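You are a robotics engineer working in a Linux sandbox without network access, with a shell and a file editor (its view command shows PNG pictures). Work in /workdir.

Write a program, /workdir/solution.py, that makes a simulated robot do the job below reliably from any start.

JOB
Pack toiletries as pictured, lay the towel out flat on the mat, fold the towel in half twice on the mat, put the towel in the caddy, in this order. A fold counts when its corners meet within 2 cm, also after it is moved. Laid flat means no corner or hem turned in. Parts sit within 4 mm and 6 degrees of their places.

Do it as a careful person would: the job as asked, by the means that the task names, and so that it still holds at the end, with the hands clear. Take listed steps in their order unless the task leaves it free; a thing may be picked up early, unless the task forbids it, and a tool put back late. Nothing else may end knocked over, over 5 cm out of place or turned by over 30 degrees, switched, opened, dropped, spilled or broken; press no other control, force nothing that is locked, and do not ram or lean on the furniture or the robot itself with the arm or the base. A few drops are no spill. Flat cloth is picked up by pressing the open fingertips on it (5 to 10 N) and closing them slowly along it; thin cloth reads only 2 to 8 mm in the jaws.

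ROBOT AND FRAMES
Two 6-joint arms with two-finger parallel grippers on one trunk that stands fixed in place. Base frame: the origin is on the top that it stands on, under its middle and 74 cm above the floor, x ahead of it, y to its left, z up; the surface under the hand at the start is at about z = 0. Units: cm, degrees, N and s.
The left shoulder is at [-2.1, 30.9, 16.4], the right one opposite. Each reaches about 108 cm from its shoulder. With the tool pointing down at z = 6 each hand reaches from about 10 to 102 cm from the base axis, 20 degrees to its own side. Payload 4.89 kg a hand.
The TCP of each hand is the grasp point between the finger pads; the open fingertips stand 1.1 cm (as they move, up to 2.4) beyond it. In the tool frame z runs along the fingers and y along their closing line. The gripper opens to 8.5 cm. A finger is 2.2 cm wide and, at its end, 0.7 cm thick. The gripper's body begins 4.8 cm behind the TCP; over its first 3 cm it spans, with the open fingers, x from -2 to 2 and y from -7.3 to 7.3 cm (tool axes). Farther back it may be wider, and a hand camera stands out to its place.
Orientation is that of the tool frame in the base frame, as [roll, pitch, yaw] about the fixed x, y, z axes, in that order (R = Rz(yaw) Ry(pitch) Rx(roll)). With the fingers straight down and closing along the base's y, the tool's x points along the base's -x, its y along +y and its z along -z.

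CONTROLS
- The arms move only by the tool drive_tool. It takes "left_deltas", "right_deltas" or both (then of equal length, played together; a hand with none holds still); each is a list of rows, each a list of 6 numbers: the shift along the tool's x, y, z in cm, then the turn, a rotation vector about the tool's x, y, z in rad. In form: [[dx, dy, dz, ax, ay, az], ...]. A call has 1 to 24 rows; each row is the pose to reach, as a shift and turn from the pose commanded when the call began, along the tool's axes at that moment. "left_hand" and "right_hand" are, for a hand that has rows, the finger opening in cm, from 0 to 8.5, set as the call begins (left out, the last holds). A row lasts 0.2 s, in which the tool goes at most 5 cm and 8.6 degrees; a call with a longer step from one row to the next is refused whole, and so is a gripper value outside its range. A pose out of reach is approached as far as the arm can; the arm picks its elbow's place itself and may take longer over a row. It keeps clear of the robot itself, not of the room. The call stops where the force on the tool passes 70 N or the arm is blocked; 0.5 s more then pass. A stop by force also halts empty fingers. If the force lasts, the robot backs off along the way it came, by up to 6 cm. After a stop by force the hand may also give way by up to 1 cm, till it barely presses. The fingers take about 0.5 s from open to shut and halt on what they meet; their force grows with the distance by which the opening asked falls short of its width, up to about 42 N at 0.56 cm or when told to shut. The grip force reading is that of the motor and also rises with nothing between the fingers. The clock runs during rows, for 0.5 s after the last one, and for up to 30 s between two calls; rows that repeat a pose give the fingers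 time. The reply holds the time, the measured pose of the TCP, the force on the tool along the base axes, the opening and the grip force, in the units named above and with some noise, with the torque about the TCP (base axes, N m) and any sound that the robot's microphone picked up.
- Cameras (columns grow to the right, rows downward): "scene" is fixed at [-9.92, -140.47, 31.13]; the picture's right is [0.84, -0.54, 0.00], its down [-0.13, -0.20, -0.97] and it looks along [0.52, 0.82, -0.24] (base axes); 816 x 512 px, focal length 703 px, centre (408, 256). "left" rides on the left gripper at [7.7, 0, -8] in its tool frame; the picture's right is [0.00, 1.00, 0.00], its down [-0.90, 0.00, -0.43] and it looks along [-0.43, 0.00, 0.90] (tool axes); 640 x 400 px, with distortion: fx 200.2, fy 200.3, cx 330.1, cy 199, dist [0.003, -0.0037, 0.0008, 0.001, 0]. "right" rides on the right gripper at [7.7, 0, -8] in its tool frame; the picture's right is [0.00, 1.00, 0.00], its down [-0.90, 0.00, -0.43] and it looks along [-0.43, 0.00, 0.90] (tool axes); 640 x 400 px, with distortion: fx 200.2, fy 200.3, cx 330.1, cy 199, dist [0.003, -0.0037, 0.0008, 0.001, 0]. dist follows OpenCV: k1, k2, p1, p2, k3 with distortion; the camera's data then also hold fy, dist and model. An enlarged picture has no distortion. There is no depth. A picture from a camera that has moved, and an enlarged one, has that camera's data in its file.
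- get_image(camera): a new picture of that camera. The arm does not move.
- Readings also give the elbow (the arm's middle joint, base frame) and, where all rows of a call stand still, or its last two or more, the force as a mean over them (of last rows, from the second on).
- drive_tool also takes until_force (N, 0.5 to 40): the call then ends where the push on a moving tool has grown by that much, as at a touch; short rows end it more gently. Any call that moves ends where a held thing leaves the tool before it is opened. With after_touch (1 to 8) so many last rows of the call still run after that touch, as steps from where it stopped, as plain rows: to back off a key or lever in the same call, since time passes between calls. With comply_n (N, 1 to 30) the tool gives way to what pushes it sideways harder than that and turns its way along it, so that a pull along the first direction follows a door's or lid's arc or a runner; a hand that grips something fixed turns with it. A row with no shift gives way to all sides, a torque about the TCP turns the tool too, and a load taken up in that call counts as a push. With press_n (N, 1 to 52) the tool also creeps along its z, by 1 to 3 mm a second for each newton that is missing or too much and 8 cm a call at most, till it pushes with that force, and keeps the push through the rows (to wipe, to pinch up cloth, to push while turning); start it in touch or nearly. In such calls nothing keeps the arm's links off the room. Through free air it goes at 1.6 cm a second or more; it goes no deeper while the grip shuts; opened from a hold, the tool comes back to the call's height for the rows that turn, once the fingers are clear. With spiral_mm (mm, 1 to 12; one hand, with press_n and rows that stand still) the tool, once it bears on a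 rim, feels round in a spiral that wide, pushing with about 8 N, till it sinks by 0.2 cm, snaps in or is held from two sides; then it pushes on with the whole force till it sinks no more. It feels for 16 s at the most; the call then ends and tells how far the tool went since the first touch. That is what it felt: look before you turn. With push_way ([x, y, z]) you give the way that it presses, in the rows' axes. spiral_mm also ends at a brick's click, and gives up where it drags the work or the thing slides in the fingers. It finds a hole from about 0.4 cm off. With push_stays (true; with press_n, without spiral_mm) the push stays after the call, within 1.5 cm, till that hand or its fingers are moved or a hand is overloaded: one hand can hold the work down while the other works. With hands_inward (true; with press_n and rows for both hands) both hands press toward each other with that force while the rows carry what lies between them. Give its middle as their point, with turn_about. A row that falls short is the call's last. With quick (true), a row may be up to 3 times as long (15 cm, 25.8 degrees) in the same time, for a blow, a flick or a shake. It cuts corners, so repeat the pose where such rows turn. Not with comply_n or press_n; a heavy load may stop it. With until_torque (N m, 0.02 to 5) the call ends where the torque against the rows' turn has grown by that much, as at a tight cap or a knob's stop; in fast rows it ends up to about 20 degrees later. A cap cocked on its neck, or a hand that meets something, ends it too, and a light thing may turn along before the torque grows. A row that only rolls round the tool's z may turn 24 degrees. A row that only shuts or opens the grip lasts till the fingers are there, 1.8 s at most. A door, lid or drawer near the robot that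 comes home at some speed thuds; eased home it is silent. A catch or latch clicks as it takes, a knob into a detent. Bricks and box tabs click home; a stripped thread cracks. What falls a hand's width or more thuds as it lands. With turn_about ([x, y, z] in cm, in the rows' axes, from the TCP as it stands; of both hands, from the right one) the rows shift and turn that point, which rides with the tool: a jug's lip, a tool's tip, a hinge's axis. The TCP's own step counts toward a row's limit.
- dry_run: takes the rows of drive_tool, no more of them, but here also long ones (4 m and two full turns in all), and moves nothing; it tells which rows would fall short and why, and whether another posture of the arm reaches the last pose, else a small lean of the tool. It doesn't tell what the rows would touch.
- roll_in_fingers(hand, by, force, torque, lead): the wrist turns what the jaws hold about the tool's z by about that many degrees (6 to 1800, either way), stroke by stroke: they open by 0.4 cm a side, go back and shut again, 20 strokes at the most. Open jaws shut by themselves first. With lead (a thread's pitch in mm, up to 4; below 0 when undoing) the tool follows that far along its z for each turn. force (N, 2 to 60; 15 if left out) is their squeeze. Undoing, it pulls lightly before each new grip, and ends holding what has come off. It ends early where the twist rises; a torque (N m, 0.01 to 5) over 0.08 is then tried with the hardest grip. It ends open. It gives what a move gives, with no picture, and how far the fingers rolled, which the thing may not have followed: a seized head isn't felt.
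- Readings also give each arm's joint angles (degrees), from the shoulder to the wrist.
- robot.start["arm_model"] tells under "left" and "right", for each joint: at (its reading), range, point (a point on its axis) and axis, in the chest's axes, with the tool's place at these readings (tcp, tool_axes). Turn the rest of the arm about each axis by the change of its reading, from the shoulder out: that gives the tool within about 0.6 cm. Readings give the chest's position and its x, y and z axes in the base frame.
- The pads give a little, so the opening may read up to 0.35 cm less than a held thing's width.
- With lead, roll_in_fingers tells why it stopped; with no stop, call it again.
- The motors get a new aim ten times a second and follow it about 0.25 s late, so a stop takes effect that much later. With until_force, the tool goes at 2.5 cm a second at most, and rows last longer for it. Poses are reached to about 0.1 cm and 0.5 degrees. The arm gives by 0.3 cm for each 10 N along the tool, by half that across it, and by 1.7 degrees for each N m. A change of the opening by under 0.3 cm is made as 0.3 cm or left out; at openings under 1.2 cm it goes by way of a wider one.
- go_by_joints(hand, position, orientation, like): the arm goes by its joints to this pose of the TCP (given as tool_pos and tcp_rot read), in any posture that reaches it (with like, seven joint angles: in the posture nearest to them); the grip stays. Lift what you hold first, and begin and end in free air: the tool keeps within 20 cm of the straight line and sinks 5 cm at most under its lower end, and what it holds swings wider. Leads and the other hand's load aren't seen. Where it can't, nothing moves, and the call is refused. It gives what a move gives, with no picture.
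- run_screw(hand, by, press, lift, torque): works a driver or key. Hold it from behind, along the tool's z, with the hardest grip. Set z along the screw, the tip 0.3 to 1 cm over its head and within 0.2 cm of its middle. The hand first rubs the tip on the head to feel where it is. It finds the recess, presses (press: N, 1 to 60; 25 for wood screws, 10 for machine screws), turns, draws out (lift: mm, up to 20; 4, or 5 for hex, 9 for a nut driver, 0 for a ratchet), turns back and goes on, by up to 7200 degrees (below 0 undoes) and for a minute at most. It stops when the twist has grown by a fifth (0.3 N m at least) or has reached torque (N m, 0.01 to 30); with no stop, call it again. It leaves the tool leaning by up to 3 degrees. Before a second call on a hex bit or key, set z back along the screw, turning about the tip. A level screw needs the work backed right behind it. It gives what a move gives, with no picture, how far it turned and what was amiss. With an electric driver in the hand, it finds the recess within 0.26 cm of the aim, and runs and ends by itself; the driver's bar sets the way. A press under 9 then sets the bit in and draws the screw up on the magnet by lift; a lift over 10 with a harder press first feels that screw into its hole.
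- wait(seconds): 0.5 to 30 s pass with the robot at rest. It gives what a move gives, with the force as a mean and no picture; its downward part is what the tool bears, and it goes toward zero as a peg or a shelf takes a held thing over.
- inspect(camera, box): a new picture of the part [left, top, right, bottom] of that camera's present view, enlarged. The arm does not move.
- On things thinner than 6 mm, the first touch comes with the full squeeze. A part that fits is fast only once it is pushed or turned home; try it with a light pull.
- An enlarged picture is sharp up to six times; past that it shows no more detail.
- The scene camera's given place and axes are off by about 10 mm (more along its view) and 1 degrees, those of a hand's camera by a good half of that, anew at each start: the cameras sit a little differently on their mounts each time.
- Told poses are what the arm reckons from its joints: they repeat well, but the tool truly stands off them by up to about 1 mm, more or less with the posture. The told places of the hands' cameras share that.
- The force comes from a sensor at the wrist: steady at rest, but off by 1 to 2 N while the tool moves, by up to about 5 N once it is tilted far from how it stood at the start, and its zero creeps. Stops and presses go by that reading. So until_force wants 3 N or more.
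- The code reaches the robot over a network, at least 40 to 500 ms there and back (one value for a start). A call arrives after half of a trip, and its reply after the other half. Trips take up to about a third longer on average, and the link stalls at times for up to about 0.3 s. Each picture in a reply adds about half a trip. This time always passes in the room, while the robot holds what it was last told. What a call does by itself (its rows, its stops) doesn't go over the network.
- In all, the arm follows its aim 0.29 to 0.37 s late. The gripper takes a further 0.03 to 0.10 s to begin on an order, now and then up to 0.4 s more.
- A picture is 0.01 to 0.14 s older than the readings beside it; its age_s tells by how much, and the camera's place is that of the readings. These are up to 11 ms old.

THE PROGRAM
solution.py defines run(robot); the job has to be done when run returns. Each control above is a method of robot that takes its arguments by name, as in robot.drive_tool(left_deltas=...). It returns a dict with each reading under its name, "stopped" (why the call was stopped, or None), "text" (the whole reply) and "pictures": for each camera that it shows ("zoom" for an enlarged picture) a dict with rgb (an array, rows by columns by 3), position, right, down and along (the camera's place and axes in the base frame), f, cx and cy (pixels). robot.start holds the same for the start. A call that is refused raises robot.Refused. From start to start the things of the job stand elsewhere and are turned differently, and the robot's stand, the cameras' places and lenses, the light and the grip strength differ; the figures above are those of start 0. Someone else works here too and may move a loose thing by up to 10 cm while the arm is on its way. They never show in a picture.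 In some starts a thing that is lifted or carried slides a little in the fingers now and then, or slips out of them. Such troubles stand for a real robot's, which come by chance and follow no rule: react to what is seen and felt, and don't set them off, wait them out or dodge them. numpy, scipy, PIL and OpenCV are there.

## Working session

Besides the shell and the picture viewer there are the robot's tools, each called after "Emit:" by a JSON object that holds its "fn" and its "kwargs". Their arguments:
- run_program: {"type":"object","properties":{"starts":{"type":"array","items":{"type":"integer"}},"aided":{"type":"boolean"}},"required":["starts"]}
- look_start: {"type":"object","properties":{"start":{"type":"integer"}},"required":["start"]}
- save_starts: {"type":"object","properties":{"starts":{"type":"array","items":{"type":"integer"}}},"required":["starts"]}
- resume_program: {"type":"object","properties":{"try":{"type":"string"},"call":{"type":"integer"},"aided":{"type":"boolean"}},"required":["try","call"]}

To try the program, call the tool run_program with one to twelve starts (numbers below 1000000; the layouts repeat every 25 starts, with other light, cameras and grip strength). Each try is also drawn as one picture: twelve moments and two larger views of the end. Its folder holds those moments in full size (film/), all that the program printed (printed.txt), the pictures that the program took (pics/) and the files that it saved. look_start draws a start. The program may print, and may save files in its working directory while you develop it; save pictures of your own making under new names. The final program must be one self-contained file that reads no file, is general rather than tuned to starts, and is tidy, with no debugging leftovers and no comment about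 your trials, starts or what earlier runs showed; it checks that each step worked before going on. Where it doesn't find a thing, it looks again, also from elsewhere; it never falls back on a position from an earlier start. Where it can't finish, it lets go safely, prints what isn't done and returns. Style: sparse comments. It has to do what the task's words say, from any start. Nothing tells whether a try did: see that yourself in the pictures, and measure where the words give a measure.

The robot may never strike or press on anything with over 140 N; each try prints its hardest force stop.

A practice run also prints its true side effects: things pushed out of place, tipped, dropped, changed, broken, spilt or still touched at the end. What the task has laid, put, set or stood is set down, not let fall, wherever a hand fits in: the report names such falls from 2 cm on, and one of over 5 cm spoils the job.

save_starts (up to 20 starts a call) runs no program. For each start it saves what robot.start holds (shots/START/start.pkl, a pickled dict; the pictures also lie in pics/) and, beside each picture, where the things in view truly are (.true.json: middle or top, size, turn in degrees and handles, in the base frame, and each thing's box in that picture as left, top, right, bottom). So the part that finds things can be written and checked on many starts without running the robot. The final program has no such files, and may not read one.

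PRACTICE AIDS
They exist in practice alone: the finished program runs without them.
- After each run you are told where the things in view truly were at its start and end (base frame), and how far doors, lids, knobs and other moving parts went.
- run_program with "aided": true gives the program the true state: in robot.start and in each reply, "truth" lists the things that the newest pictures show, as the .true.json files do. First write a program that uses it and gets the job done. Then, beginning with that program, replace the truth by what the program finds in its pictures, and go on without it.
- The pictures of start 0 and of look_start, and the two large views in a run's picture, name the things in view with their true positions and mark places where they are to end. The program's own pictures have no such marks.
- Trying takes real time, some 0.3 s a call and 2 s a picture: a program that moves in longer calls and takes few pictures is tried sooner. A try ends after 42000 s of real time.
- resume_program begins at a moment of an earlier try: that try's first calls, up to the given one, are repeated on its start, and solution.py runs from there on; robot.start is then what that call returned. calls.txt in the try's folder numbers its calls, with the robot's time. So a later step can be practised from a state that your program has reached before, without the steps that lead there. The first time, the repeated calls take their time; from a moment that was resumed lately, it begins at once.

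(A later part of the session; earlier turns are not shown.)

```bash
cd /workdir && cat src/a_core.py src/b_vision.py
```

```text
"""Packs the toiletries, lays the towel on the mat, folds it twice and puts it in the caddy.

Lengths are in cm and angles in degrees. A pose is a 4 x 4 matrix in the base frame.
"""
from dataclasses import dataclass

import cv2
import numpy as np
from numpy.linalg import inv, norm
from scipy.ndimage import gaussian_filter1d, map_coordinates
from scipy.spatial import ConvexHull
from scipy.spatial.transform import Rotation


class Unfinished(Exception):
    """A step of the job can't be brought to its end."""


class Setback(Exception):
    """One attempt at a step went wrong; the step may be tried again."""


def expect(condition):
    if not condition:
        raise Setback


# ---------------------------------------------------------------- geometry

DOWN = np.diag([-1.0, 1.0, -1.0, 1.0])
CAMERA_OFFSET = 7.7


def frame(x=0.0, y=0.0, z=0.0, yaw=0.0, pitch=0.0, roll=0.0):
    pose = np.eye(4)
    pose[:3, :3] = Rotation.from_euler("xyz", [roll, pitch, yaw], degrees=True).as_matrix()
    pose[:3, 3] = x, y, z
    return pose


def tool(x, y, z, yaw=0.0):
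    """Fingers down; at yaw 0 they close along y and the camera is on the robot's side."""
    return frame(x, y, z, yaw) @ DOWN


def spot(pose):
    return pose[:3, 3].copy()


def bearing(vector):
    return np.degrees(np.arctan2(vector[1], vector[0]))


def heading(pose):
    return wrap(bearing(pose[:, 1]) - 90)


def wrap(angle, period=360):
    return (angle + period / 2) % period - period / 2


def unit(vector):
    return np.asarray(vector) / (norm(vector, axis=-1, keepdims=True) + 1e-12)


def shifted(pose, x=0.0, y=0.0, z=0.0):
    return frame(x, y, z) @ pose


def at_height(pose, z):
    return shifted(pose, z=z - pose[2, 3])


def turned(pose, turn):
    """The pose turned in its place by a rotation vector in base axes."""
    pose = pose.copy()
    pose[:3, :3] = Rotation.from_rotvec(turn, degrees=True).as_matrix() @ pose[:3, :3]
    return pose


def offset(values):
    return turned(frame(*values[:3]), values[3:6])


def turn_between(a, b):
    return Rotation.from_matrix(b[:3, :3] @ a[:3, :3].T).as_rotvec(degrees=True)


def nearest_turn(pose, yaw):
    """Of a pose and its half turn, the one that heads nearer to this yaw."""
    return pose if abs(wrap(heading(pose) - yaw)) <= 90 else pose @ frame(yaw=180)


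def tilt(pose):
    return np.degrees(np.arccos(np.clip(pose[2, 2], -1, 1)))


def apart(a, b):
    return norm(spot(a) - spot(b))


def apply(pose, points):
    return np.asarray(points) @ pose[:3, :3].T + pose[:3, 3]


def line(a, b, step=4.0):
    shift, turn = spot(b) - spot(a), turn_between(a, b)
    rows = int(max(norm(shift) / step, norm(turn) / 7.5)) + 1
    return [turned(shifted(a, *shift * k), turn * k) for k in np.arange(1, rows + 1) / rows]


def block(length, width, bottom, top, corner=0.0, edge=0.0):
    """Points that span a box with rounded upright corners and rounded level edges."""
    points = []
    for lean in np.radians([0, 30, 60, 90] if edge else [0]):
        radius, inset = corner - edge * (1 - np.cos(lean)), edge * (1 - np.sin(lean))
        for angle in np.radians(np.arange(0, 91, 15) if corner else [0]):
            x = length / 2 - corner + radius * np.cos(angle)
            y = width / 2 - corner + radius * np.sin(angle)
            points += [(i * x, j * y, z) for i in (-1, 1) for j in (-1, 1)
                       for z in (bottom + inset, top - inset)]
    return np.array(points)


def tip_reach(opening):
    """How far the fingertips stand beyond the TCP."""
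    return 2.4 - 0.018 * opening ** 2


def hand_shape(opening):
    """Convex pieces of the gripper in the tool frame."""
    tip, inner = tip_reach(opening), opening / 2
    pad = [(x, y, z) for x in (-1.1, 1.1)
           for y, z in ((inner, tip), (inner + 0.7, tip), (inner, tip - 3.8), (inner + 2, tip - 3.8))]
    link = [(x, y, z) for x in (-1.9, 1.9)
            for y, z in ((inner + 0.3, tip - 3.8), (inner + 3, tip - 4.5), (inner + 3, -7.5), (0, -7))]
    palm = block(7.5, 7.5, -15, -6.5, 3.7)
    return [np.array(piece) * (1, side, 1) for piece in (pad, link) for side in (-1, 1)] + [
        np.vstack([palm, block(4, 6, -5, -4.8)])]


# ---------------------------------------------------------------- motion

class Rig:
    """The robot, its two arms and their latest readings."""

    def __init__(self, robot):
        self.robot = robot
        self.readings = dict(robot.start)
        self.left, self.right = Arm(self, "left", 1), Arm(self, "right", -1)
        self.clicks = 0

    def drive(self, paths, opening=None, **options):
        """Plays each arm's list of poses, all together; tells whether they ran to their end."""
        rows = max(map(len, paths.values()))
        paths = {arm: [arm.pose] + path + path[-1:] * (rows - len(path)) for arm, path in paths.items()}
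        for first in range(0, rows, 24):
            call = dict(options)
            for arm, path in paths.items():
                steps = inv(path[first]) @ np.array(path[first + 1:first + 25])
                turns = Rotation.from_matrix(steps[:, :3, :3]).as_rotvec()
                call[f"{arm.name}_deltas"] = np.hstack([steps[:, :3, 3], turns]).round(5).tolist()
                if opening is not None and first == 0:
                    call[f"{arm.name}_hand"] = float(opening)
            self.readings = self.robot.drive_tool(**call)
            self.clicks += "snap" in str(self.readings.get("heard"))
            if self.readings["stopped"]:
                return False
        return True


class Arm:
    NEAREST = 26.0

    def __init__(self, rig, name, side):
        self.rig, self.name, self.side = rig, name, side
        self.foot = np.array([6.0, 42.0 * side])
        self.mount = np.eye(4)

    def reading(self, key):
        return self.rig.readings[f"{self.name}_{key}"]

    @property
    def pose(self):
        return frame(*self.reading("tool_pos"), *self.reading("tcp_rot")[::-1])

    @property
    def opening(self):
        return self.reading("opening")

    def path(self, *poses, step=4.0):
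        ends = [self.pose, *poses]
        return [pose for a, b in zip(ends, poses) for pose in line(a, b, step)]

    def move(self, *poses, step=4.0, **options):
        return self.rig.drive({self: self.path(*poses, poses[-1], step=step)}, **options)

    def stay(self, rows=1, **options):
        return self.rig.drive({self: [self.pose] * rows}, **options)

    def rise(self, by, **options):
        """Backs off upward. After a press the aim lies deeper than the hand, so this comes first."""
        return self.move(shifted(self.pose, z=by), **options)

    def route(self, goal, height):
        """A path up to a free height, around the arm's own foot and down to the goal."""
        start = self.pose
        ends = [at_height(pose, max(height, pose[2, 3])) for pose in (start, goal)]
        keep = min(29, *(norm(pose[:2, 3] - self.foot) for pose in ends))
        middle = []
        for pose in line(*ends, 3.8):
            outward = pose[:2, 3] - self.foot
            middle.append(shifted(pose, *unit(outward) * max(0, keep - norm(outward))))
        return self.path(ends[0], *middle, goal, step=4.6) + [goal]

    def travel(self, goal, height=14.5, **options):
        if not self.rig.drive({self: self.route(goal, height)}, **options):
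            raise Unfinished(f"the {self.name} arm was stopped on its way")

    def within_reach(self, pose):
        """Close to its own foot the arm gets down only with the wrist leaning outward."""
        outward = pose[:2, 3] - self.foot
        lean = np.clip(3 * (self.NEAREST - norm(outward)), 0, 30)
        return turned(pose, lean * unit([-outward[1], outward[0], 0]))

    def look(self, at=None):
        """A picture of the hand's camera: its whole view, or the part around a point."""
        box = [0, 0, 640, 400]
        if at is not None:
            x, y, z = apply(inv(self.pose @ frame(CAMERA_OFFSET, 0, -8, pitch=-25.6)), at)
            left = int(np.clip(110 + 200 * y / z, 0, 200))
            top = int(np.clip(62 - 200 * x / z, 0, 125))
            box = [left, top, left + 440, top + 275]
        return View(self, self.rig.robot.inspect(camera=self.name, box=box)["pictures"]["zoom"])


# ---------------------------------------------------------------- things and how they are seen

@dataclass(frozen=True)
class Colour:
    """A sector of the plane of log(R/G) and log(B/G), and the channel mix that shows its edges."""
    hue: float
    spread: float
    least: float
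    mix: tuple


BLUE = Colour(151, 24, 0.28, (-1, 0, 1))
GREEN = Colour(-146, 22, 0.17, (-0.6, 1, -0.4))
PINK = Colour(22, 24, 0.12, (0.55, -1, 0.45))
PURPLE = Colour(75, 31, 0.27, (0.5, -1, 0.5))
YELLOW = Colour(-82, 14, 0.5, (0.3, 0.7, -1))
TEAL = Colour(173, 10, 0.45, (-1, 1, 0))
WOOD = Colour(-55, 16, 0.2, (1, 0, -1))
GREY = Colour(115, 40, 0.0, (-1, 0, 1))


@dataclass(eq=False)
class Thing:
    """A rigid thing as convex pieces; its origin is under its middle, x along its length."""
    name: str
    colour: Colour
    shape: list

    @property
    def size(self):
        return np.vstack(self.shape).max(0) * (2, 2, 1)


@dataclass(eq=False)
class Part(Thing):
    """The fingertips take it grip_height above its foot; its seat is given in the caddy's frame."""
    grip_width: float
    grip_height: float
    seat: tuple
    clicks: bool = False


CADDY = Thing("caddy", BLUE, [np.vstack([block(35, 19, 3.1, 3.1, 1.2), block(34.7, 18.7, 0.3, 0.3, 1.2)])])
MAT = Thing("mat", GREY, [block(40, 55, 0.2, 0.2, 1.5)])
DISH = Part("soap dish", GREEN, [block(8.6, 5.8, 0.75, 1.05), block(7.8, 5, 0.3, 1.65, 0.5)],
            5.2, 1.25, (12.72, 3.85, 0.4))
SOAP = Part("soap", PINK, [block(6.95, 4.15, 0.1, 2.4, 0.74, 0.74)], 4.2, 1.4, (12.72, 3.85, 0.8))
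LID = Part("dish lid", GREEN, [block(8.62, 5.82, 0.1, 1.95)], 5.9, 0.85, (12.72, 3.85, 1.55), clicks=True)
BOTTLE = Part("shampoo", PURPLE, [block(4.34, 2.73, 0, 8.1, 0.57, 0.57), block(1.6, 1.6, 8, 9.1, 0.8)],
              2.8, 6.2, (12.7, -5.74, 0.4))
CAP = Part("shampoo cap", YELLOW, [block(2.54, 2.54, 0, 1.58, 1.27)], 2.6, 0.4, (12.7, -5.74, 8.8), clicks=True)
PARTS = (DISH, SOAP, LID, BOTTLE, CAP)

# How far a fit may stray from its guess: shifts and turns along the thing's own axes.
ON_LEVEL = (5, 5, 0, 0, 0, 30)
UPRIGHT = (5, 5, 1, 0, 0, 30)
ANYHOW = (2, 2, 2, 15, 15, 30)
SLID_DOWN = (0.02, 0.05, 1, 0, 0, 0)


class View:
    """One picture of a hand's camera."""

    def __init__(self, arm, picture):
        self.arm, self.rgb = arm, picture["rgb"].astype(np.float32)
        self.focal, self.centre = picture["f"], np.array([picture["cx"], picture["cy"]]) - 0.5
        self.told = frame(*picture["position"])
        self.told[:3, :3] = np.transpose([picture["right"], picture["down"], picture["along"]])
        self.log = np.log(cv2.GaussianBlur(self.rgb, (0, 0), 0.8) + 6)
        red, blue = self.log[..., 0] - self.log[..., 1], self.log[..., 2] - self.log[..., 1]
        self.hue, self.saturation = np.degrees(np.arctan2(blue, red)), np.hypot(red, blue)
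        self.neutral = (self.saturation < 0.3) & (red - blue < 0.24)
        self.hand = self.silhouette(hand_shape(arm.opening), arm.pose)
        self.masks = {}

    @property
    def camera(self):
        return self.told @ self.arm.mount

    def project(self, points):
        points = apply(inv(self.camera), points)
        return self.centre + self.focal * points[..., :2] / np.maximum(points[..., 2:], 0.5)

    def ground(self, pixels, z):
        """Where the rays through these pixels meet the level z."""
        camera = self.camera
        rays = (np.asarray(pixels) - self.centre) / self.focal @ camera[:3, :2].T + camera[:3, 2]
        return spot(camera) + rays * (z - camera[2, 3]) / np.minimum(rays[..., 2:], -0.05)

    def sample(self, image, points):
        pixels = self.project(points)
        return map_coordinates(image, [pixels[..., 1], pixels[..., 0]], order=1, mode="nearest")

    def silhouette(self, shape, pose):
        mask = np.zeros(self.hue.shape, np.uint8)
        for piece in shape:
            pixels = self.project(apply(pose, piece)).round().astype(np.int32)
            cv2.fillPoly(mask, [cv2.convexHull(pixels)], 1)
        return mask

    def mask(self, colour):
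        if colour not in self.masks:
            mask = (abs(wrap(self.hue - colour.hue)) < colour.spread) & (self.saturation > colour.least)
            if colour is GREY:
                table = np.median(np.append(self.log[self.mask(WOOD) > 0, 0], 5))
                mask = self.neutral & (self.log[..., 0] < table - 0.35)
            mask &= (self.log.max(2) > 3.7) & (self.hand == 0)
            self.masks[colour] = cv2.morphologyEx(mask.astype(np.uint8), cv2.MORPH_OPEN, np.ones((3, 3)))
        return self.masks[colour]

    def blobs(self, colour):
        """Contour and area of each patch of a colour; the bottle's is closed over its label."""
        mask = self.mask(colour)
        if colour is PURPLE:
            mask = cv2.morphologyEx(mask, cv2.MORPH_CLOSE, np.ones((35, 35)))
        contours, _ = cv2.findContours(mask, cv2.RETR_EXTERNAL, cv2.CHAIN_APPROX_NONE)
        return [(contour[:, 0], cv2.drawContours(np.zeros_like(self.hand), [contour], 0, 1, -1))
                for contour in contours if len(contour) > 20]

    def sighting(self, thing, pose):
        """What the picture shows of a thing that stands about at this pose."""
        expected = self.silhouette(thing.shape, pose)
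        return Sighting(self, thing, [(contour, area) for contour, area in self.blobs(thing.colour)
                                      if (area & expected).sum() > 0.25 * area.sum()])

    def candidates(self, thing):
        """A rough pose and a sighting for each patch on the table that has the thing's colour and size."""
        found = []
        for blob in self.blobs(thing.colour):
            points = self.ground(blob[0], min(thing.size[2], 3))[:, :2].astype(np.float32)
            (x, y), sides, yaw = cv2.minAreaRect(points)
            if 5 < x < 56 and 0.4 * thing.size.min() < min(sides) and \
                    0.5 * thing.size[0] < max(sides) < 1.3 * norm(thing.size) + thing.size[2]:
                found.append((frame(x, y, 0, yaw + 90 * np.argmax(sides)), Sighting(self, thing, [blob])))
        return found


class Sighting:
    """The area and the free outline of one thing in one picture."""

    def __init__(self, view, thing, blobs):
        self.view, self.thing = view, thing
        self.area = sum((area for _, area in blobs), np.zeros_like(view.hand))
        self.hidden = view.hand.copy()
        for colour in {GREEN, PURPLE, YELLOW} - {thing.colour}:
            self.hidden |= view.mask(colour)
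        doubtful = cv2.dilate(self.hidden, np.ones((13, 13)), borderValue=1) | (1 - view.mask(thing.colour))
        channel = cv2.GaussianBlur(view.rgb @ np.float32(thing.colour.mix), (0, 0), 1)
        outline = [sharpened(contour, channel)[doubtful[contour[:, 1], contour[:, 0]] == 0]
                   for contour, _ in blobs]
        outline = np.vstack([np.zeros((0, 2)), *outline])
        self.outline = outline[::1 + len(outline) // 200]

    def gaps(self, pose):
        """Distances in pixels from the outline seen to that of the thing at this pose."""
        hulls = [ConvexHull(self.view.project(apply(pose, piece))).equations for piece in self.thing.shape]
        return np.min([(self.outline @ hull[:, :2].T + hull[:, 2]).max(1) for hull in hulls], 0)

    def misfit(self, pose):
        return np.mean([*np.minimum(abs(self.gaps(pose)), 5), 5])

    def agreement(self, pose):
        expected, shown = self.view.silhouette(self.thing.shape, pose), self.hidden == 0
        return (expected & self.area)[shown].sum() / ((expected | self.area)[shown].sum() + 10)


def sharpened(contour, channel):
    """Moves each point of a contour across it to where the channel falls most steeply."""
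    points = gaussian_filter1d(contour.astype(float), 1, axis=0, mode="wrap")
    outward = unit(gaussian_filter1d(points, 2.5, axis=0, order=1, mode="wrap")[:, ::-1] * (-1, 1))
    steps = np.arange(-4, 4.1, 0.25)
    probes = points[:, None] + steps[:, None] * outward[:, None]
    profiles = map_coordinates(channel, [probes[..., 1], probes[..., 0]], order=1, mode="nearest")
    fall = -gaussian_filter1d(profiles, 2, axis=1, order=1, mode="nearest")
    weights = np.maximum(fall - 0.6 * fall.max(1, keepdims=True), 0) + 1e-9
    return points + outward * (weights @ steps / weights.sum(1))[:, None]


def solve(gaps, freedom):
    """The values, each within about its freedom, that close the gaps; stray gaps count little."""
    spread = np.diag(freedom)[np.flatnonzero(freedom)]
    shares = np.zeros(len(spread))
    for scale in (16, 8, 8, 4, 4, 2, 2, 1, 0.6, 0.6):
        now = gaps(shares @ spread)
        slopes = np.array([(gaps(shares @ spread + 1e-3 * step) - now) / 1e-3 for step in spread])
        weighted = slopes / (4 + 4 * (now / scale) ** 2)
        change = np.linalg.solve(weighted @ slopes.T + np.eye(len(spread)), weighted @ now + shares)
        shares -= change / max(1, abs(change).max())
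    return shares @ spread


def fit(sightings, guess, freedom):
    def gaps(values):
        return np.concatenate([sighting.gaps(guess @ offset(values)) for sighting in sightings])

    return guess @ offset(solve(gaps, freedom))


def calibrate(arm, views, poses):
    """Finds how the camera sits on the hand from several views of the same things.

    Returns the things' poses and the gap, in pixels, that is left in the worst view.
    """
    sightings = [view.sighting(thing, pose) for view in views for thing, pose in poses.items()]
    sightings = [s for s in sightings if len(s.outline) > 20]
    found = {}

    def gaps(values):
        arm.mount = offset(values)
        for k, thing in enumerate(poses, 1):
            found[thing] = poses[thing] @ offset(values[6 * k:])
        return np.concatenate([[0], *(s.gaps(found[s.thing]) for s in sightings)])

    gaps(solve(gaps, (0.7,) * 6 + ON_LEVEL * len(poses)))
    left = [[abs(s.gaps(found[s.thing])) for s in sightings if s.view is view] for view in views]
    return found, max(np.median(np.concatenate(each or [[np.inf]])) for each in left)
```

```bash
cd /workdir && cat tmp/xl.py tmp/x4.py tmp/ids.py build.sh src/z_dev.py src/e_run.py st.py
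```

```text
def TW(): return np.array(SPY.all['towel']['own_corners'])
def TRUE(name):
    return SPY.all.get(name) or [t for t in SPY.truth if t['name'] == name][0]
def begin(robot):
    for t in robot.start.get('truth') or []:
        if 'centre' in t: SPY.all[t['name']] = t
    return Rig(robot)
def SCENE(at, size=22):
    global _SP
    if '_SP' not in globals(): _SP = SPY.get_image(camera='scene')['pictures']['scene']
    p = _SP
    d = np.array(at) - p['position']; z = d @ p['along']
    u, v = p['cx'] + p['f'] * (d @ p['right']) / z, p['cy'] + p['f'] * (d @ p['down']) / z
    H, W = p['rgb'].shape[:2]; w = min(W / 2, size * p['f'] / z); h = w * H / W
    u = np.clip(u, w, W - w); v = np.clip(v, h, H - h)
    r = SPY.inspect(camera='scene', box=[int(u - w), int(v - h), int(u + w), int(v + h)])
    pickle.dump(dict(pic=r['pictures']['zoom']), open(f'w{SPY.n:03d}_scene.pkl', 'wb'))
def go(rig, goals, step=4.0, **k):
    P = {a: a.path(*(g if isinstance(g, list) else [g]), step=step) for a, g in goals.items()}
    return rig.drive({a: p + p[-1:] for a, p in P.items()}, **k)
def pinch(rig, poses, opening, level=0.4, press=7):
    go(rig, {a: at_height(p, level + tip_reach(opening) + 1.5) for a, p in poses.items()}, step=2.5, opening=opening)
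    for a in poses: a.move(shifted(a.pose, z=-3), step=0.4, until_force=4)
    rig.drive({a: [a.pose] * 2 for a in poses}, opening=0, press_n=press)
def axes():
    c = TW(); left = unit((c[0] + c[3] - c[1] - c[2]) * (1, 1, 0)); ahead = np.cross(left, (0, 0, 1)); return c, ahead, left, bearing(ahead)
def rub(arm, at, by, yaw=0, z=None, force=2, opening=0, tag='', level=0.6):
    P = arm.within_reach(tool(*at[:2], level + 1 + tip_reach(opening), yaw)); before = TW()
    arm.travel(P, 7, opening=opening)
    if z is not None:
        arm.move(at_height(P, z + tip_reach(opening)), step=0.8)
        arm.move(shifted(at_height(P, z + tip_reach(opening)), *by[:2]), step=0.5)
    else:
        arm.move(shifted(arm.pose, z=-3), step=0.5, until_force=3)
        arm.move(shifted(arm.pose, *by[:2]), step=0.5 if norm(by) < 4 else 1.2, press_n=force)
    zz = arm.pose[2, 3] - tip_reach(opening); F = arm.reading('contact_force')
    arm.rise(3)
    note('RUB', tag, np.round(by[:2], 1), 'z', z, zz, 'F', force, F, 'moved', (TW() - before)[:, :2].round(1).tolist())
def park(arm, y):
    arm.travel(tool(36, max(y + 50, 45), 32) if arm.side > 0 else tool(40, min(y - 45, -45), 28), 26)
def setup(robot):
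    rig = begin(robot); L, R = rig.left, rig.right
    rig.drive({arm: arm.path(tool(*arm.pose[:2, 3], 38)) for arm in (L, R)})
    y = [t for t in robot.start['truth'] if t['name'] == 'mat'][0]['top'][1]
    park(L, y); R.travel(tool(40, min(y - 45, -45), 28), 38)
    return rig, y
def ends(rig, insets, opening, dx=0, alpha=0, z=8):
    L, R = rig.left, rig.right; c, ahead, left, yaw = axes()
    pts = {L: (c[0] + c[3]) / 2 - insets[0] * left, R: (c[1] + c[2]) / 2 + insets[1] * left}
    return {a: tool(*(pts[a] + dx * ahead)[:2], z, yaw - 90 * a.side + alpha) for a in (R, L)}
def flatten(rig, y):
    c, ahead, left, yaw = axes()
    P = ends(rig, (15, 2.5), 7)
    for a in P: a.travel(P[a], 24, opening=7)
    go(rig, {a: at_height(P[a], 3.4) for a in P})
    for a in P: a.move(shifted(a.pose, z=-3), step=0.4, until_force=3)
    M = frame(39.5, y) @ inv(frame(*c.mean(0)[:2], 0, yaw))
    go(rig, {a: M @ a.pose for a in P}, step=1.2, press_n=5)
    go(rig, {a: shifted(a.pose, z=5) for a in P})
    note('STAGE flat')
def hang_fold(rig, inset=3, opening=7, dx=0, alpha=0):
    c, ahead, left, yaw = axes()
    P = ends(rig, (inset, inset), opening); Q = ends(rig, (inset, inset), opening, dx, alpha)
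    go(rig, Q, opening=opening)
    pinch(rig, Q, opening)
    go(rig, {a: shifted(a.pose, z=0.6) for a in P})
    go(rig, {a: at_height(P[a], 17.5) for a in P}, step=1.5)
    go(rig, {a: [at_height(shifted(P[a], *x * ahead), z) for x, z in ((-11, 17.5), (-9, 15), (-3, 10), (5, 4))] for a in P}, step=1.5)
    rig.drive({a: [a.pose] * 2 for a in P}, opening=8.5)
    go(rig, {a: shifted(a.pose, z=8) for a in P}, step=2.5)
    note('STAGE once')
def hang_fold2(arm, dx=6, opening=7, dy=0, alpha=0, way=1, lean=0):
    c, ahead, left, yaw = axes()
    mid = c.mean(0) + dx * ahead + dy * left
    P = tool(*mid[:2], 9, yaw); Q = tool(*mid[:2], 9, yaw + alpha)
    arm.travel(Q, 12, opening=opening)
    pinch(arm.rig, {arm: Q}, opening, 1.0)
    arm.rise(0.6); arm.move(at_height(P, 26), step=1.5); note('STAGE hang')
    arm.move(*[turned(at_height(shifted(P, *way * x * left), z), -way * lean * k * ahead) for x, z, k in ((-13, 26, 0), (-10, 22, 0), (0, 14, .5), (11, 5, 1))], step=1.5)
    arm.look()
    arm.stay(2, opening=8.5 if not lean else 4)
    arm.move(shifted(arm.pose, *way * left * 4 * bool(lean) + (0, 0, 3)), shifted(arm.pose, z=10), step=1.5); note('STAGE twice')
def width(arm, ahead, left, level=1.0):
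    v = arm.look(); m = v.mask(TEAL); yy, xx = np.nonzero(m); p = v.ground(np.c_[xx, yy], level) - spot(arm.pose)
    s = abs(p @ left - 1 * arm.side) < 3
    return np.percentile(p[s] @ ahead, [0.2, 99.8])
def held_fold(rig, inset=0.7, opening=5, side=2.5, extra=1.5, z=5.5, lean=0):
    c, ahead, left, yaw = axes(); L, R = rig.left, rig.right
    far = {L: 3, R: 2}; near = {L: 0, R: 1}
    P = {a: tool(*(c[far[a]] - inset * ahead - side * a.side * left)[:2], 6, yaw - 90 * a.side) for a in far}
    go(rig, P, opening=opening); pinch(rig, P, opening)
    go(rig, {a: shifted(a.pose, z=0.6) for a in P})
    c = TW(); m = {a: 27.5 - (spot(a.pose) - c[near[a]]) @ ahead for a in P}; note('material', m[L], m[R])
    E = {a: c[near[a]] + (m[a] + extra) * ahead - side * a.side * left for a in P}
    rig.drive({a: [turned(p, -lean * left * (i + 1) / 20) for i, p in enumerate(arc(a.pose, frame(*E[a][:2], z), 6))] for a in P})
    note('WIDTH', width(L, ahead, left), width(R, ahead, left), 'dragged', (TW() - c)[:2, :2].round(1).tolist())
    rig.drive({a: [a.pose] for a in P}, opening=4)
    go(rig, {a: [at_height(shifted(a.pose, *-x * ahead), 4.5) for x in (2, 6)] for a in P}, step=1)
    go(rig, {a: shifted(a.pose, z=6) for a in P})
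    go(rig, {a: shifted(P[a], -18, 0, 6) for a in P})
    note('STAGE once')
def held_fold2(arm, inset=3.6, opening=5, dx=5.5, extra=2.3, z=7.5, lean=0):
    c, ahead, left, yaw = axes(); rig = arm.rig
    end = min(c[0] @ left, c[3] @ left) * left + (c[0] + c[3]) / 2 @ ahead * ahead
    P = tool(*(end + dx * ahead - inset * left)[:2], 8, yaw)
    arm.travel(P, 12, opening=opening); pinch(rig, {arm: P}, opening, 1.0); arm.rise(0.6)
    c = TW(); o = (c[1] + c[2]) / 2; m = 44 - (spot(arm.pose) - o) @ left; note('material', m)
    E = o + dx * ahead + (m + extra) * left
    rig.drive({arm: [turned(p, lean * ahead * (i + 1) / 20) for i, p in enumerate(arc(arm.pose, frame(*E[:2], z), 9))]})
    note('WIDTH', width(arm, left, ahead, 1.5), 'dragged', (TW() - c)[1:3, :2].round(1).tolist())
    arm.stay(opening=5); arm.look()
    arm.move(*[at_height(shifted(arm.pose, *-x * left), 5.6) for x in (3, 10)], step=1)
    arm.rise(8); note('STAGE twice')
def rel():
    c = TW(); return f'c1 {c[1]} rel {(c - c[1])[[0, 2, 3]].round(1).tolist()} max {max(norm((a - b)[:2]) for a in c for b in c):.1f}'
def tap(arm, way, across, beyond=0.3, opening=1.5, ks=(0, 1, 2, 3), inset=1.2):
    c = TW()[list(ks)] * (1, 1, 0); way = np.array(way, float); across = np.array(across, float)
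    at = lambda s, z: arm.within_reach(tool(*(way * s + across * ((c @ across).max() + inset))[:2], z, bearing(way)))
    s0, s1 = (c @ way).min() - 2.6, (c @ way).max() - 1.1 + beyond
    z = 0.3 + tip_reach(opening)
    arm.travel(at(s0, z + 0.5), 8, opening=opening)
    arm.move(at(s0, z), at(s1, z), step=0.5); note('TAP in ', way, rel(), arm.reading('contact_force')); arm.look()
    arm.move(at(s1 - 2, z), step=0.7); note('TAP out', rel())
def dev_run(robot):
    rig = begin(robot); L, R = rig.left, rig.right
    note('TAP', rel())
    tap(L, (0, 1, 0), (1, 0, 0))
    tap(L, (1, 0, 0), (0, 1, 0))
    tap(L, (0, 1, 0), (1, 0, 0), 2)
    tap(L, (1, 0, 0), (0, 1, 0), 2)

_IDS = {3: [58.83, -36.65, 33.85, 53.53, 16.82, 34.38], 75: [20.66, -92.88, 26.61, 47.45, -0.98, 28.99], 23: [64.99, -41.84, 32.33, 64.53, 18.35, 26.0], 8: [20.8, -91.77, 28.44, 47.44, -2.14, 28.2], 5: [50.55, -32.16, 32.12, 58.16, 15.77, 24.13], 17: [40.41, -51.33, 33.22, 46.6, -9.15, 32.61], 26: [20.73, -91.96, 28.63, 56.05, -1.96, 32.38], 27: [33.87, -50.11, 30.91, 38.36, -6.12, 28.23], 21: [20.8, -91.68, 33.03, 62.56, -2.01, 25.12], 9: [20.81, -91.7, 26.53, 47.39, -2.93, 25.06], 2: [20.64, -92.74, 24.34, 46.68, -8.65, 30.7], 11: [58.68, -32.64, 23.96, 52.32, 20.37, 34.28], 25: [20.71, -92.32, 29.8, 38.39, -5.89, 30.75], 13: [20.68, -92.49, 25.08, 47.46, -1.56, 26.41], 6: [40.79, -43.6, 30.43, 47.17, -5.29, 24.07], 14: [20.8, -91.76, 25.03, 38.47, -5.43, 31.67], 19: [51.2, -22.98, 32.11, 66.88, 29.85, 28.5], 29: [49.09, -41.31, 29.33, 56.08, 1.37, 31.6], 24: [20.81, -91.47, 31.94, 46.72, -8.51, 28.76], 7: [57.97, -26.8, 24.98, 52.97, 18.52, 33.21], 0: [20.82, -91.21, 27.18, 47.25, -4.71, 29.2], 22: [65.33, -28.19, 26.27, 64.09, 8.87, 26.24], 20: [20.7, -92.33, 34.05, 38.33, -6.37, 33.2], 10: [20.87,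 -91.37, 28.2, 38.79, -1.78, 33.96], 18: [63.25, -38.11, 34.61, 54.64, 12.63, 28.72], 15: [43.94, -45.64, 29.32, 46.64, -8.62, 31.37], 12: [65.31, -43.38, 27.41, 54.47, 13.48, 30.12], 16: [55.88, -24.38, 30.37, 57.72, 23.37, 26.23], 50: [20.79, -91.19, 26.81, 56.03, -2.83, 30.46], 4: [47.38, -48.74, 24.55, 47.48, -1.07, 24.26], 1: [20.77, -91.49, 30.48, 46.9, -7.2, 27.93], 28: [61.34, -36.3, 34.36, 60.86, 24.92, 25.33]}
def start_id(robot):
    p = np.r_[robot.start['right_tool_pos'], robot.start['left_tool_pos']]
    return min(_IDS, key=lambda k: norm(p - _IDS[k]))
#!/bin/bash
# build.sh [extra.py]: dev build;  build.sh final: without notes and harness
cd /workdir
if [ "$1" = final ]; then cat src/[a-e]_*.py | grep -v '^ *note(' > solution.py; else cat src/[a-e]_*.py src/z_dev.py $1 > solution.py; fi
python3 -m py_compile solution.py; python3 -m pyflakes solution.py 2>/dev/null


# ================================================================ dev harness
import pickle, sys, traceback
np.set_printoptions(precision=2, suppress=True, linewidth=250)
_log = open('log.txt', 'w')
def _fmt(a):
    if isinstance(a, np.ndarray) and a.shape == (4, 4): return f'{np.r_[spot(a), heading(a)]}'
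    if isinstance(a, (float, np.floating)): return f'{a:.2f}'
    return str(a).replace('\n', '')
def note(*a): print('  #', *map(_fmt, a), file=_log, flush=True)
def where(): return [f'{f.name}:{f.line[:50]}' for f in traceback.extract_tb(sys.exc_info()[2]) if f.name != 'expect'][-1]
_WATCH = ('caddy', 'soap dish', 'pink soap', 'soap dish lid', 'travel shampoo', 'shampoo cap', 'towel', 'white toiletry tray', 'caddy leaflet', 'mosquito trap', 'emergency lantern', 'charging chart')
class _Spy:
    def __init__(s, robot): s._r = robot; s.start = robot.start; s.Refused = robot.Refused; s.n = 0; s.T = {}; s.truth = robot.start.get('truth'); s.all = {}
    def __getattr__(s, name):
        f = getattr(s._r, name)
        def call(**kw):
            rep = f(**kw); s.n += 1; s.last = rep
            who = [fr.name for fr in traceback.extract_stack()[:-1] if fr.name not in ('drive', 'move', 'stay', 'travel', '_look', 'look', '<listcomp>', '<dictcomp>')][-1]
            if name == 'drive_tool':
                for h in ('left', 'right'):
                    if h + '_deltas' in kw:
                        o = {k: round(v, 1) for k, v in kw.items() if isinstance(v, (int, float))}
                        snd = [l for l in rep['text'].split('\n') if not l.startswith(('left_', 'right_', 'time_s', 'chest', 'stopped in', 'left joints', 'right joints', 'truth'))]
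                        print(f"{s.n} {who} {h[0]} t={rep['time_s']} p={rep[h+'_tool_pos']} r={rep[h+'_tcp_rot']} F={rep[h+'_contact_force']} o={rep[h+'_opening']} g={rep[h+'_grip_force']} {o or ''} {'STOP ' + rep['stopped'].replace('the force on the tool changed by as much as was asked; the', 'touch' + ' ' * 200)[11:150].strip() if rep['stopped'] else ''} {snd or ''}", file=_log, flush=True)
            if rep.get('truth'):
                s.truth = rep['truth']
                for t in s.truth:
                    if t['name'] in _WATCH and 'centre' in t:
                        s.all[t['name']] = t
                        v = np.r_[t['centre'], t['yaw'] / 10, t['tilt'] / 10] if 'yaw' in t else np.r_[np.ravel(t['own_corners']), t['top_z']] / 3
                        if t['name'] not in s.T or abs(v - s.T[t['name']]).max() > .05:
                            s.T[t['name']] = v
                            print('      =', t['name'], *((t['centre'], t['yaw'], t['tilt']) if 'yaw' in t else (t['own_corners'], t['top_z'], t['lies_open'])), file=_log, flush=True)
            s.who = who
            return rep
        return call
_plain_look = Arm.look
def _look(self, *a, **k):
    v = _plain_look(self, *a, **k); s = self.rig.robot
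    name = f'w{s.n:03d}_{s.who}_{self.name[0]}'
    print(name, file=_log, flush=True)
    pickle.dump(dict(pic=s.last['pictures']['zoom'], truth=list(s.all.values()), mount=self.mount, st={k: x for k, x in self.rig.readings.items() if k not in ('pictures', 'truth')}), open(name + '.pkl', 'wb'))
    return v
Arm.look = _look
_plain_run = run
def run(robot):
    global SPY
    SPY = _Spy(robot)
    try: (globals().get('dev_run') or _plain_run)(SPY)
    except Exception:
        print(traceback.format_exc(), file=_log, flush=True); raise
def run(robot):
    rig = Rig(robot)
    rig.drive({arm: arm.path(tool(*arm.pose[:2, 3], 38)) for arm in (rig.left, rig.right)})
    rig.left.travel(tool(36, 55, 40))
    Packer(rig.right).run()
import sys,glob,re,ast,numpy as np
for d in sorted(glob.glob('runs/%s_*'%sys.argv[1]),key=lambda s:int(s.split('start')[1].split('_')[0])):
    print('==',d); last=None
    for l in open(d+'/log.txt'):
        m=re.match(r'(\d+) ',l)
        if m: n=m.group(1)
        if l.startswith('      = towel'): last=l
        if '# start' in l or 'WIDTH' in l or '# material' in l: print(l.strip())
        if '# STAGE' in l:
            c=np.array(ast.literal_eval(last[last.index('[['):last.index(']]')+2])); s=l.split()[-1]
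            ex=''
            if s=='flat': ex='yaw %.1f mid %s'%(np.degrees(np.arctan2(*(c[0]-c[1]+c[3]-c[2])[[0,1]]*(-1,1))),c.mean(0)[:2].round(1))
            if s=='once': ex='c3-c0 %s c2-c1 %s'%((c[3]-c[0]).round(1),(c[2]-c[1]).round(1))
            if s in('twice','stowed','hang'): ex='c0 %s c2 %s c3 %s max %.1f'%((c[0]-c[1]).round(1),(c[2]-c[1]).round(1),(c[3]-c[1]).round(1),max(np.linalg.norm((a-b)[:2]) for a in c for b in c))
            print('  ',n,s,ex,last[last.index(']]')+2:].strip())
        if 'pinch' in l and "'press_n'" in l: print('     ',n,'pinch',l.split()[2],re.search(r' o=\S+',l).group(0))
        if 'STOP' in l and 'touch' not in l: print('     ',l[:40],l[l.index('STOP'):][:90].strip())
```

```bash
cd /workdir && cat src/c_pack.py
```

```text
# ---------------------------------------------------------------- packing

def upper_frame(part, pose):
    """A frame in the part's middle, z along its most upright axis and y across a width that the
    jaws can take, and the part's size along that frame's axes."""
    up = np.argmax(abs(pose[2, :3]))
    across = next(axis for axis in (1, 0, 2) if axis != up and part.size[axis] < 7.5)
    y, z = pose[:3, across], pose[:3, up] * np.sign(pose[2, up])
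    middle = pose @ frame(z=part.size[2] / 2)
    middle[:3, :3] = np.transpose([np.cross(y, z), y, z])
    return nearest_turn(middle, -45), part.size[[3 - up - across, across, up]]


def is_hollow(view, part, pose):
    """Tells an open side, with its shaded inner walls, from a plain top."""
    middle, size = upper_frame(part, pose)
    steps = np.linspace(-1, 1, 24) * (0.32 if part is CAP else 0.43)
    grid = np.stack(np.meshgrid(steps, steps, [0.5]), -1)[:, :, 0] * size
    shade = view.sample(view.log[..., 1], apply(middle, grid))
    note("hollow", part.name, 100 * np.percentile(abs(shade - cv2.GaussianBlur(shade, (0, 0), 2)), 60))
    return np.percentile(abs(shade - cv2.GaussianBlur(shade, (0, 0), 2)), 60) > 0.025


def by_label(views, pose):
    """The bottle's pose, turned so that its label is on its -y side."""
    side, view = max(((apply(inv(pose), spot(view.camera))[1], view) for view in views), key=lambda s: abs(s[0]))
    face = [(x, 1.4 * np.sign(side), z) for x in (-1, 0, 1) for z in (3.2, 4, 4.8)]
    labelled = view.sample(view.mask(PURPLE), apply(pose, face)).mean() < 0.5
    return pose if labelled == (side < 0) else pose @ frame(yaw=180)


def posture(part, sightings, rough):
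    """The pose that explains the sightings best: upright, else leaning or lying."""
    def misfit(pose):
        return np.mean([s.misfit(pose) + 3 * max(0, 0.9 - s.agreement(pose)) for s in sightings])

    upright = min((fit(sightings, rough @ frame(z=0.4, yaw=yaw), UPRIGHT) for yaw in (0, 90)), key=misfit)
    note("upright", part.name, upright, misfit(upright))
    if misfit(upright) < 0.8:
        return upright
    guesses = [rough @ frame(0, 0, 2, yaw, *lean) @ frame(z=-part.size[2] / 2)
               for yaw in (0, 90, 180, 270) for lean in ((0, 0), (35, 0), (0, 35), (90, 0), (0, 90))]
    other = min((fit(sightings, guess, ANYHOW) for guess in guesses), key=misfit)
    note("other", other, tilt(other), misfit(other))
    if misfit(other) > 0.75 * misfit(upright) or abs(wrap(tilt(other), 180)) < {BOTTLE: 15, CAP: 45}.get(part, 4):
        return upright
    if part is CAP:
        half = frame(z=part.size[2] / 2)
        return frame(*spot(other @ half), bearing(other[:, 2]), 90) @ inv(half)
    return other


class Packer:
    """Puts the five parts into the caddy with one hand, in the leaflet's order."""

    LOOK_HEIGHT = 14.5
    CARRY_HEIGHT = 4.6

    def __init__(self, arm):
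        self.arm = arm
        self.caddy = None
        self.poses = {}
        self.handled = set()

    def run(self):
        self.find_caddy()
        for part in PARTS:
            for _ in range(16):
                try:
                    self.pack(part)
                    break
                except Setback:
                    note("SETBACK", where())
                    self.back_off()
            else:
                raise Unfinished(f"the {part.name} would not go into its place")

    def pack(self, part):
        sightings = self.find(part)
        if tilt(self.poses[part]) > 1:
            self.resettle(part)
            raise Setback
        self.place(part, self.pick(part, sightings))
        expect(self.is_seated(part, self.look_down_on(spot(self.seat(part)))))

    def back_off(self):
        if self.arm.opening > 1 and self.arm.reading("grip_force") > 8:
            self.put_down()
        self.arm.rise(max(1, self.LOOK_HEIGHT - self.arm.pose[2, 3]), step=2)

    def seat(self, part):
        return self.caddy @ frame(*part.seat, -90)

    # finding

    def find_caddy(self):
        """Finds the caddy, calibrates the hand's camera on it and notes where the parts stand."""
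        arm = self.arm
        for y in (-45, -80, -15) * 2:
            arm.travel(tool(34, y, 40), 38)
            for guess, sighting in arm.look().candidates(CADDY):
                guess = fit([sighting], guess, ON_LEVEL)
                if sighting.agreement(guess) < 0.7:
                    continue
                x, y, _ = spot(guess)
                views = []
                for pose in (tool(39, y + 12, 24), tool(40, y + 10, 22, -160), tool(x + 11, y, 14.5, -90)):
                    arm.travel(pose, 22)
                    views.append(arm.look(apply(pose, (8, 0, 20))))
                    guess = fit([views[-1].sighting(CADDY, guess)], guess, ON_LEVEL)
                found, gap = calibrate(arm, views, {CADDY: guess})
                note("calibrated", gap, found[CADDY])
                if gap < 0.6:
                    self.caddy = min((found[CADDY], found[CADDY] @ frame(yaw=180)), key=lambda pose: views[0].sample(
                        views[0].log[..., 2], apply(pose, [BOTTLE.seat]))[0])
                    for view in views[:2]:
                        self.notice(view, PARTS)
                    return
                arm.mount = np.eye(4)
        raise Unfinished("the caddy was not found")

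    def follow_caddy(self, view):
        """Tells how far the caddy has moved since it was last seen."""
        before = self.caddy
        for _ in range(2):
            self.caddy = fit([view.sighting(CADDY, self.caddy)], self.caddy, ON_LEVEL)
        return norm(apply(before, DISH.seat) - apply(self.caddy, DISH.seat))

    def notice(self, view, parts):
        """Keeps the places of those parts that the picture shows standing upright."""
        for part in parts:
            for rough, sighting in view.candidates(part):
                pose = max((fit([sighting], rough @ frame(z=0.4, yaw=yaw), ON_LEVEL) for yaw in (0, 90)),
                           key=sighting.agreement)
                if sighting.agreement(pose) > 0.75 and self.may_be(part, view, pose):
                    self.poses[part] = pose

    def may_be(self, part, view, pose):
        """The dish and its lid have one colour and size; once handled, either may have turned over."""
        if part.colour is not GREEN:
            return True
        if part not in self.handled:
            return is_hollow(view, part, pose) == (part is DISH)
        twin = self.poses.get(LID if part is DISH else DISH)
        return twin is None or apart(twin, pose) > 1 or is_hollow(view, part, pose) == (part is DISH)

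    def look_down_on(self, point, aside=(0, 2)):
        x, y = np.clip(point[0] + aside[0], 31, 50), point[1] + aside[1] - CAMERA_OFFSET
        self.arm.travel(tool(x, y, self.LOOK_HEIGHT, -90))
        return self.arm.look(point)

    def whereabouts(self, part):
        """Where the part was last seen, then where its colour shows from elsewhere."""
        if part in self.poses:
            yield self.poses[part]
        y = self.caddy[1, 3]
        for lookout in (tool(38, y + 6, 26, -90), tool(40, y + 18, 28), tool(39, y, 30), tool(39, y + 38, 30),
                        tool(34, y + 14, 30, -150)):
            self.arm.travel(lookout, opening=8.5)
            view = self.arm.look(apply(lookout, (8, 0, 20)))
            self.follow_caddy(view)
            yield from (rough for rough, _ in view.candidates(part))

    def find(self, part):
        """Measures the part's pose from two sides and returns the sightings."""
        for place in self.whereabouts(part):
            above = self.look_down_on(spot(place))
            for rough, first in sorted(above.candidates(part), key=lambda found: apart(found[0], place)):
                aside = self.look_down_on(spot(rough), (-7 if rough[0, 3] > 38 else 7, 9))
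                for _, second in sorted(aside.candidates(part), key=lambda found: apart(found[0], rough))[:1]:
                    pose = posture(part, [first, second], rough)
                    if min(first.agreement(pose), second.agreement(pose)) < 0.6 or not self.may_be(part, above, pose):
                        continue
                    if part is BOTTLE:
                        pose = by_label([above, aside], pose)
                    elif abs(tilt(pose) - 90) > 40:
                        right_side_up = part is SOAP or is_hollow(above, part, pose) == (part is DISH)
                        pose = pose if right_side_up == (tilt(pose) < 90) else pose @ frame(z=part.size[2], roll=180)
                    if PARTS.index(part) < PARTS.index(BOTTLE):
                        self.notice(aside, [BOTTLE])
                    self.poses[part] = pose
                    return [first, second]
        raise Unfinished(f"the {part.name} was not found")

    def is_seated(self, part, view):
        self.follow_caddy(view)
        seat = self.seat(part)
        seen = view.sighting(part, seat)
        pose = fit([seen], seat, ON_LEVEL)
        note("seated", part.name, spot(pose) - spot(seat), turn_between(seat, pose), seen.agreement(pose), seen.misfit(pose), self.caddy)
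        return apart(pose, seat) < 0.4 and seen.agreement(pose) > 0.8 and \
            (part is CAP or norm(turn_between(seat, pose)) < 5)

    # handling

    def grasp(self, part):
        pose = nearest_turn(self.poses[part], -45)
        x, y, z = spot(pose)
        tips = tool(x, y, z + part.grip_height, -90 if part is CAP else heading(pose))
        return self.arm.within_reach(tips) @ frame(z=-tip_reach(part.grip_width))

    def pick(self, part, sightings):
        """Takes hold of an upright part after a last close look; returns its pose in the tool frame."""
        arm = self.arm
        rise = part.size[2] - part.grip_height + 1.5
        hover = shifted(self.grasp(part), z=rise)
        arm.travel(at_height(hover, self.LOOK_HEIGHT), opening=part.grip_width + 1.6)
        expect(arm.move(hover, until_force=8))
        sightings = [*sightings, arm.look(spot(self.poses[part])).sighting(part, self.poses[part])]
        pose = fit(sightings, self.poses[part], UPRIGHT)
        note("close", pose, np.array([(s.misfit(pose), s.agreement(pose)) for s in sightings]))
        expect(apart(pose, self.poses[part]) < 0.5 and sightings[-1].agreement(pose) > 0.75)
        self.poses[part] = pose
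        grasp = self.grasp(part)
        self.grip(part, part.grip_width, shifted(grasp, z=rise - 0.7), grasp)
        x, _, z = apply(inv(arm.pose), spot(pose))
        squared = nearest_turn(frame(*apply(arm.pose, (x, 0, z)), heading(arm.pose)),
                               heading(pose if part is BOTTLE else arm.pose))
        return inv(arm.pose) @ squared

    def grip(self, part, width, *way):
        arm = self.arm
        self.handled.add(part)
        if not arm.move(*way, until_force=6) and apart(arm.pose, way[-1]) > 0.5:
            self.make_room(part)
            raise Setback
        arm.stay(2, opening=width - 0.7)
        if abs(arm.opening - width) > 0.5:
            arm.stay(opening=min(8.5, width + 2.5))
            raise Setback

    def make_room(self, part):
        """A finger has landed on something: slides the part away from that side by its top."""
        arm = self.arm
        arm.stay(4, press_n=6)
        moment, across = arm.reading("moment"), arm.pose[:2, 1]
        away = across * np.sign(across @ (moment[1], -moment[0]))
        note("blocked", moment, away)
        arm.rise(4, step=1)
        middle, size = upper_frame(part, self.poses[part])
        if size[2] < 5:
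            top = arm.within_reach(tool(*apply(middle, (0, 0, size[2] / 2)), heading(arm.pose)))
            top = top @ frame(z=-tip_reach(0))
            arm.move(shifted(top, z=3), opening=0, until_force=6)
            arm.move(shifted(top, z=-2), step=0.4, until_force=4)
            arm.move(shifted(arm.pose, *2.5 * away), step=0.4, press_n=3)

    def carry(self, part, held, goal, height):
        """Carries the part low over the table, on the robot's side of the standing bottle."""
        arm = self.arm
        start = arm.pose @ held
        stops = [at_height(start, max(height, start[2, 3] + 1.5)), at_height(goal, height)]
        if BOTTLE in self.poses and BOTTLE not in self.handled and not self.is_in_bay(start):
            lane = self.poses[BOTTLE][0, 3] - 9.5
            stops[1:1] = [shifted(pose, x=min(0, lane - pose[0, 3])) for pose in stops]
        stops.append(at_height(goal, max(height, goal[2, 3])))
        stops[1:] = map(arm.within_reach, stops[1:])
        arrived = arm.move(*(pose @ inv(held) for pose in stops), step=1.6)
        self.poses[part] = at_height(arm.pose @ held, 0.4)
        expect(arrived)

    def is_in_bay(self, pose):
        x, y, _ = apply(inv(self.caddy), spot(pose))
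        return -17 < x < 7.5 and abs(y) < 9

    def put_down(self):
        arm = self.arm
        arm.move(at_height(arm.pose, 0), step=0.4, until_force=4)
        arm.stay(opening=min(8.5, arm.opening + 1.6))

    def resettle(self, part):
        """Lays a leaning or lying part in the empty towel bay; from there, turns it up by a quarter."""
        arm, pose = self.arm, self.poses[part]
        middle, size = upper_frame(part, pose)
        goal = self.caddy @ frame(0.5, 3, 0.4 + size[2] / 2, -90)
        lean, height = 0, size[2] / 2 + (2 if self.is_in_bay(middle) and tilt(middle) < 8 else self.CARRY_HEIGHT)
        if part is CAP and tilt(pose) > 135:
            middle = frame(*spot(middle), -90)
        elif tilt(middle) < 12:
            middle = frame(*spot(middle), heading(middle))
        if part is BOTTLE and middle[:3, 0] @ pose[:3, 2] < -0.7:
            goal = goal @ frame(3, yaw=150)
        elif tilt(pose) > 60 and apart(middle, goal) < 2 and norm(turn_between(middle, goal)) < 20:
            goal = self.caddy @ frame(0.5, -5, 0.4 + size[0] / 2, -90, -90)
            lean, height = 52, norm(size[::2]) / 2 + 1.5
        depth = min(size[2] / 2 - (1.3 if lean else 0.6), 2)
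        grasp = middle @ DOWN @ frame(0.3 * bool(lean), 0, depth, pitch=lean)
        grasp = (grasp if lean else arm.within_reach(grasp)) @ frame(z=-tip_reach(size[1]))
        note("resettle", part.name, middle, size, lean, goal)
        arm.travel(at_height(grasp, self.LOOK_HEIGHT), opening=min(8.5, size[1] + 2))
        self.grip(part, size[1], shifted(grasp, z=3), grasp)
        self.carry(part, inv(arm.pose) @ middle, goal, height)
        self.put_down()
        arm.move(arm.pose @ frame(z=-5), step=1)

    def place(self, part, held):
        arm, clicks = self.arm, self.arm.rig.clicks
        above = max(self.CARRY_HEIGHT, part.seat[2] + 2.2) - part.seat[2]
        for _ in range(4):
            self.carry(part, held, self.seat(part) @ frame(0, -10, above), self.CARRY_HEIGHT)
            view = arm.look()
            if self.follow_caddy(view) < 1:
                break
        goal = self.seat(part) @ inv(self.slid(view, part, held))
        note("slid", spot(self.slid(view, part, held)) - spot(held), self.caddy)
        expect(arm.move(shifted(goal, z=above), step=1.6))
        arm.move(shifted(goal, z=-0.3), step=0.3, until_force=5)
        for way in ({}, {}, {"spiral_mm": 3}):
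            expect(arm.reading("grip_force") > 8)
            arm.stay(6, press_n=12, **way)
            note("press", spot(arm.pose) - spot(goal))
            if arm.rig.clicks > clicks or arm.pose[2, 3] < goal[2, 3] + 0.3 or \
                    (arm.pose @ self.slid(arm.look(), part, held))[2, 3] < part.seat[2] + 0.25:
                break
        else:
            expect(arm.rise(2.5, step=0.5))
            expect(arm.move(arm.within_reach(shifted(self.poses[part], z=above)) @ inv(held), step=1.6))
            raise Setback
        self.poses[part] = self.seat(part)
        arm.stay(opening=part.grip_width + 0.8)
        arm.rise(part.size[2] - part.grip_height + 2.5, step=2)
        if part.clicks and arm.rig.clicks == clicks:
            self.press_home(part)

    def slid(self, view, part, held):
        """The part's pose in the tool frame, as far as it has slid down between the fingers."""
        pose = self.arm.pose @ held
        sunk = pose[2, 3] - fit([view.sighting(part, pose)], pose, SLID_DOWN)[2, 3]
        return held @ frame(z=-sunk) if sunk > 0.25 else held

    def press_home(self, part):
        arm, clicks = self.arm, self.arm.rig.clicks
        top = self.seat(part) @ frame(z=part.size[2] + tip_reach(0)) @ DOWN
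        arm.stay(opening=0)
        arm.move(shifted(top, z=0.8), shifted(top, z=-0.5), step=0.3, until_force=5)
        note("top", spot(arm.pose) - spot(top))
        expect(abs(arm.pose[2, 3] - top[2, 3] - 0.2) < 0.5)
        for force in (20, 35, 52, 52):
            arm.stay(4, press_n=force)
            note("push", spot(arm.pose) - spot(top))
            if arm.rig.clicks > clicks:
                break
        home = arm.rig.clicks > clicks or arm.pose[2, 3] < top[2, 3] + 0.15
        arm.rise(4, step=2)
        expect(home)
```

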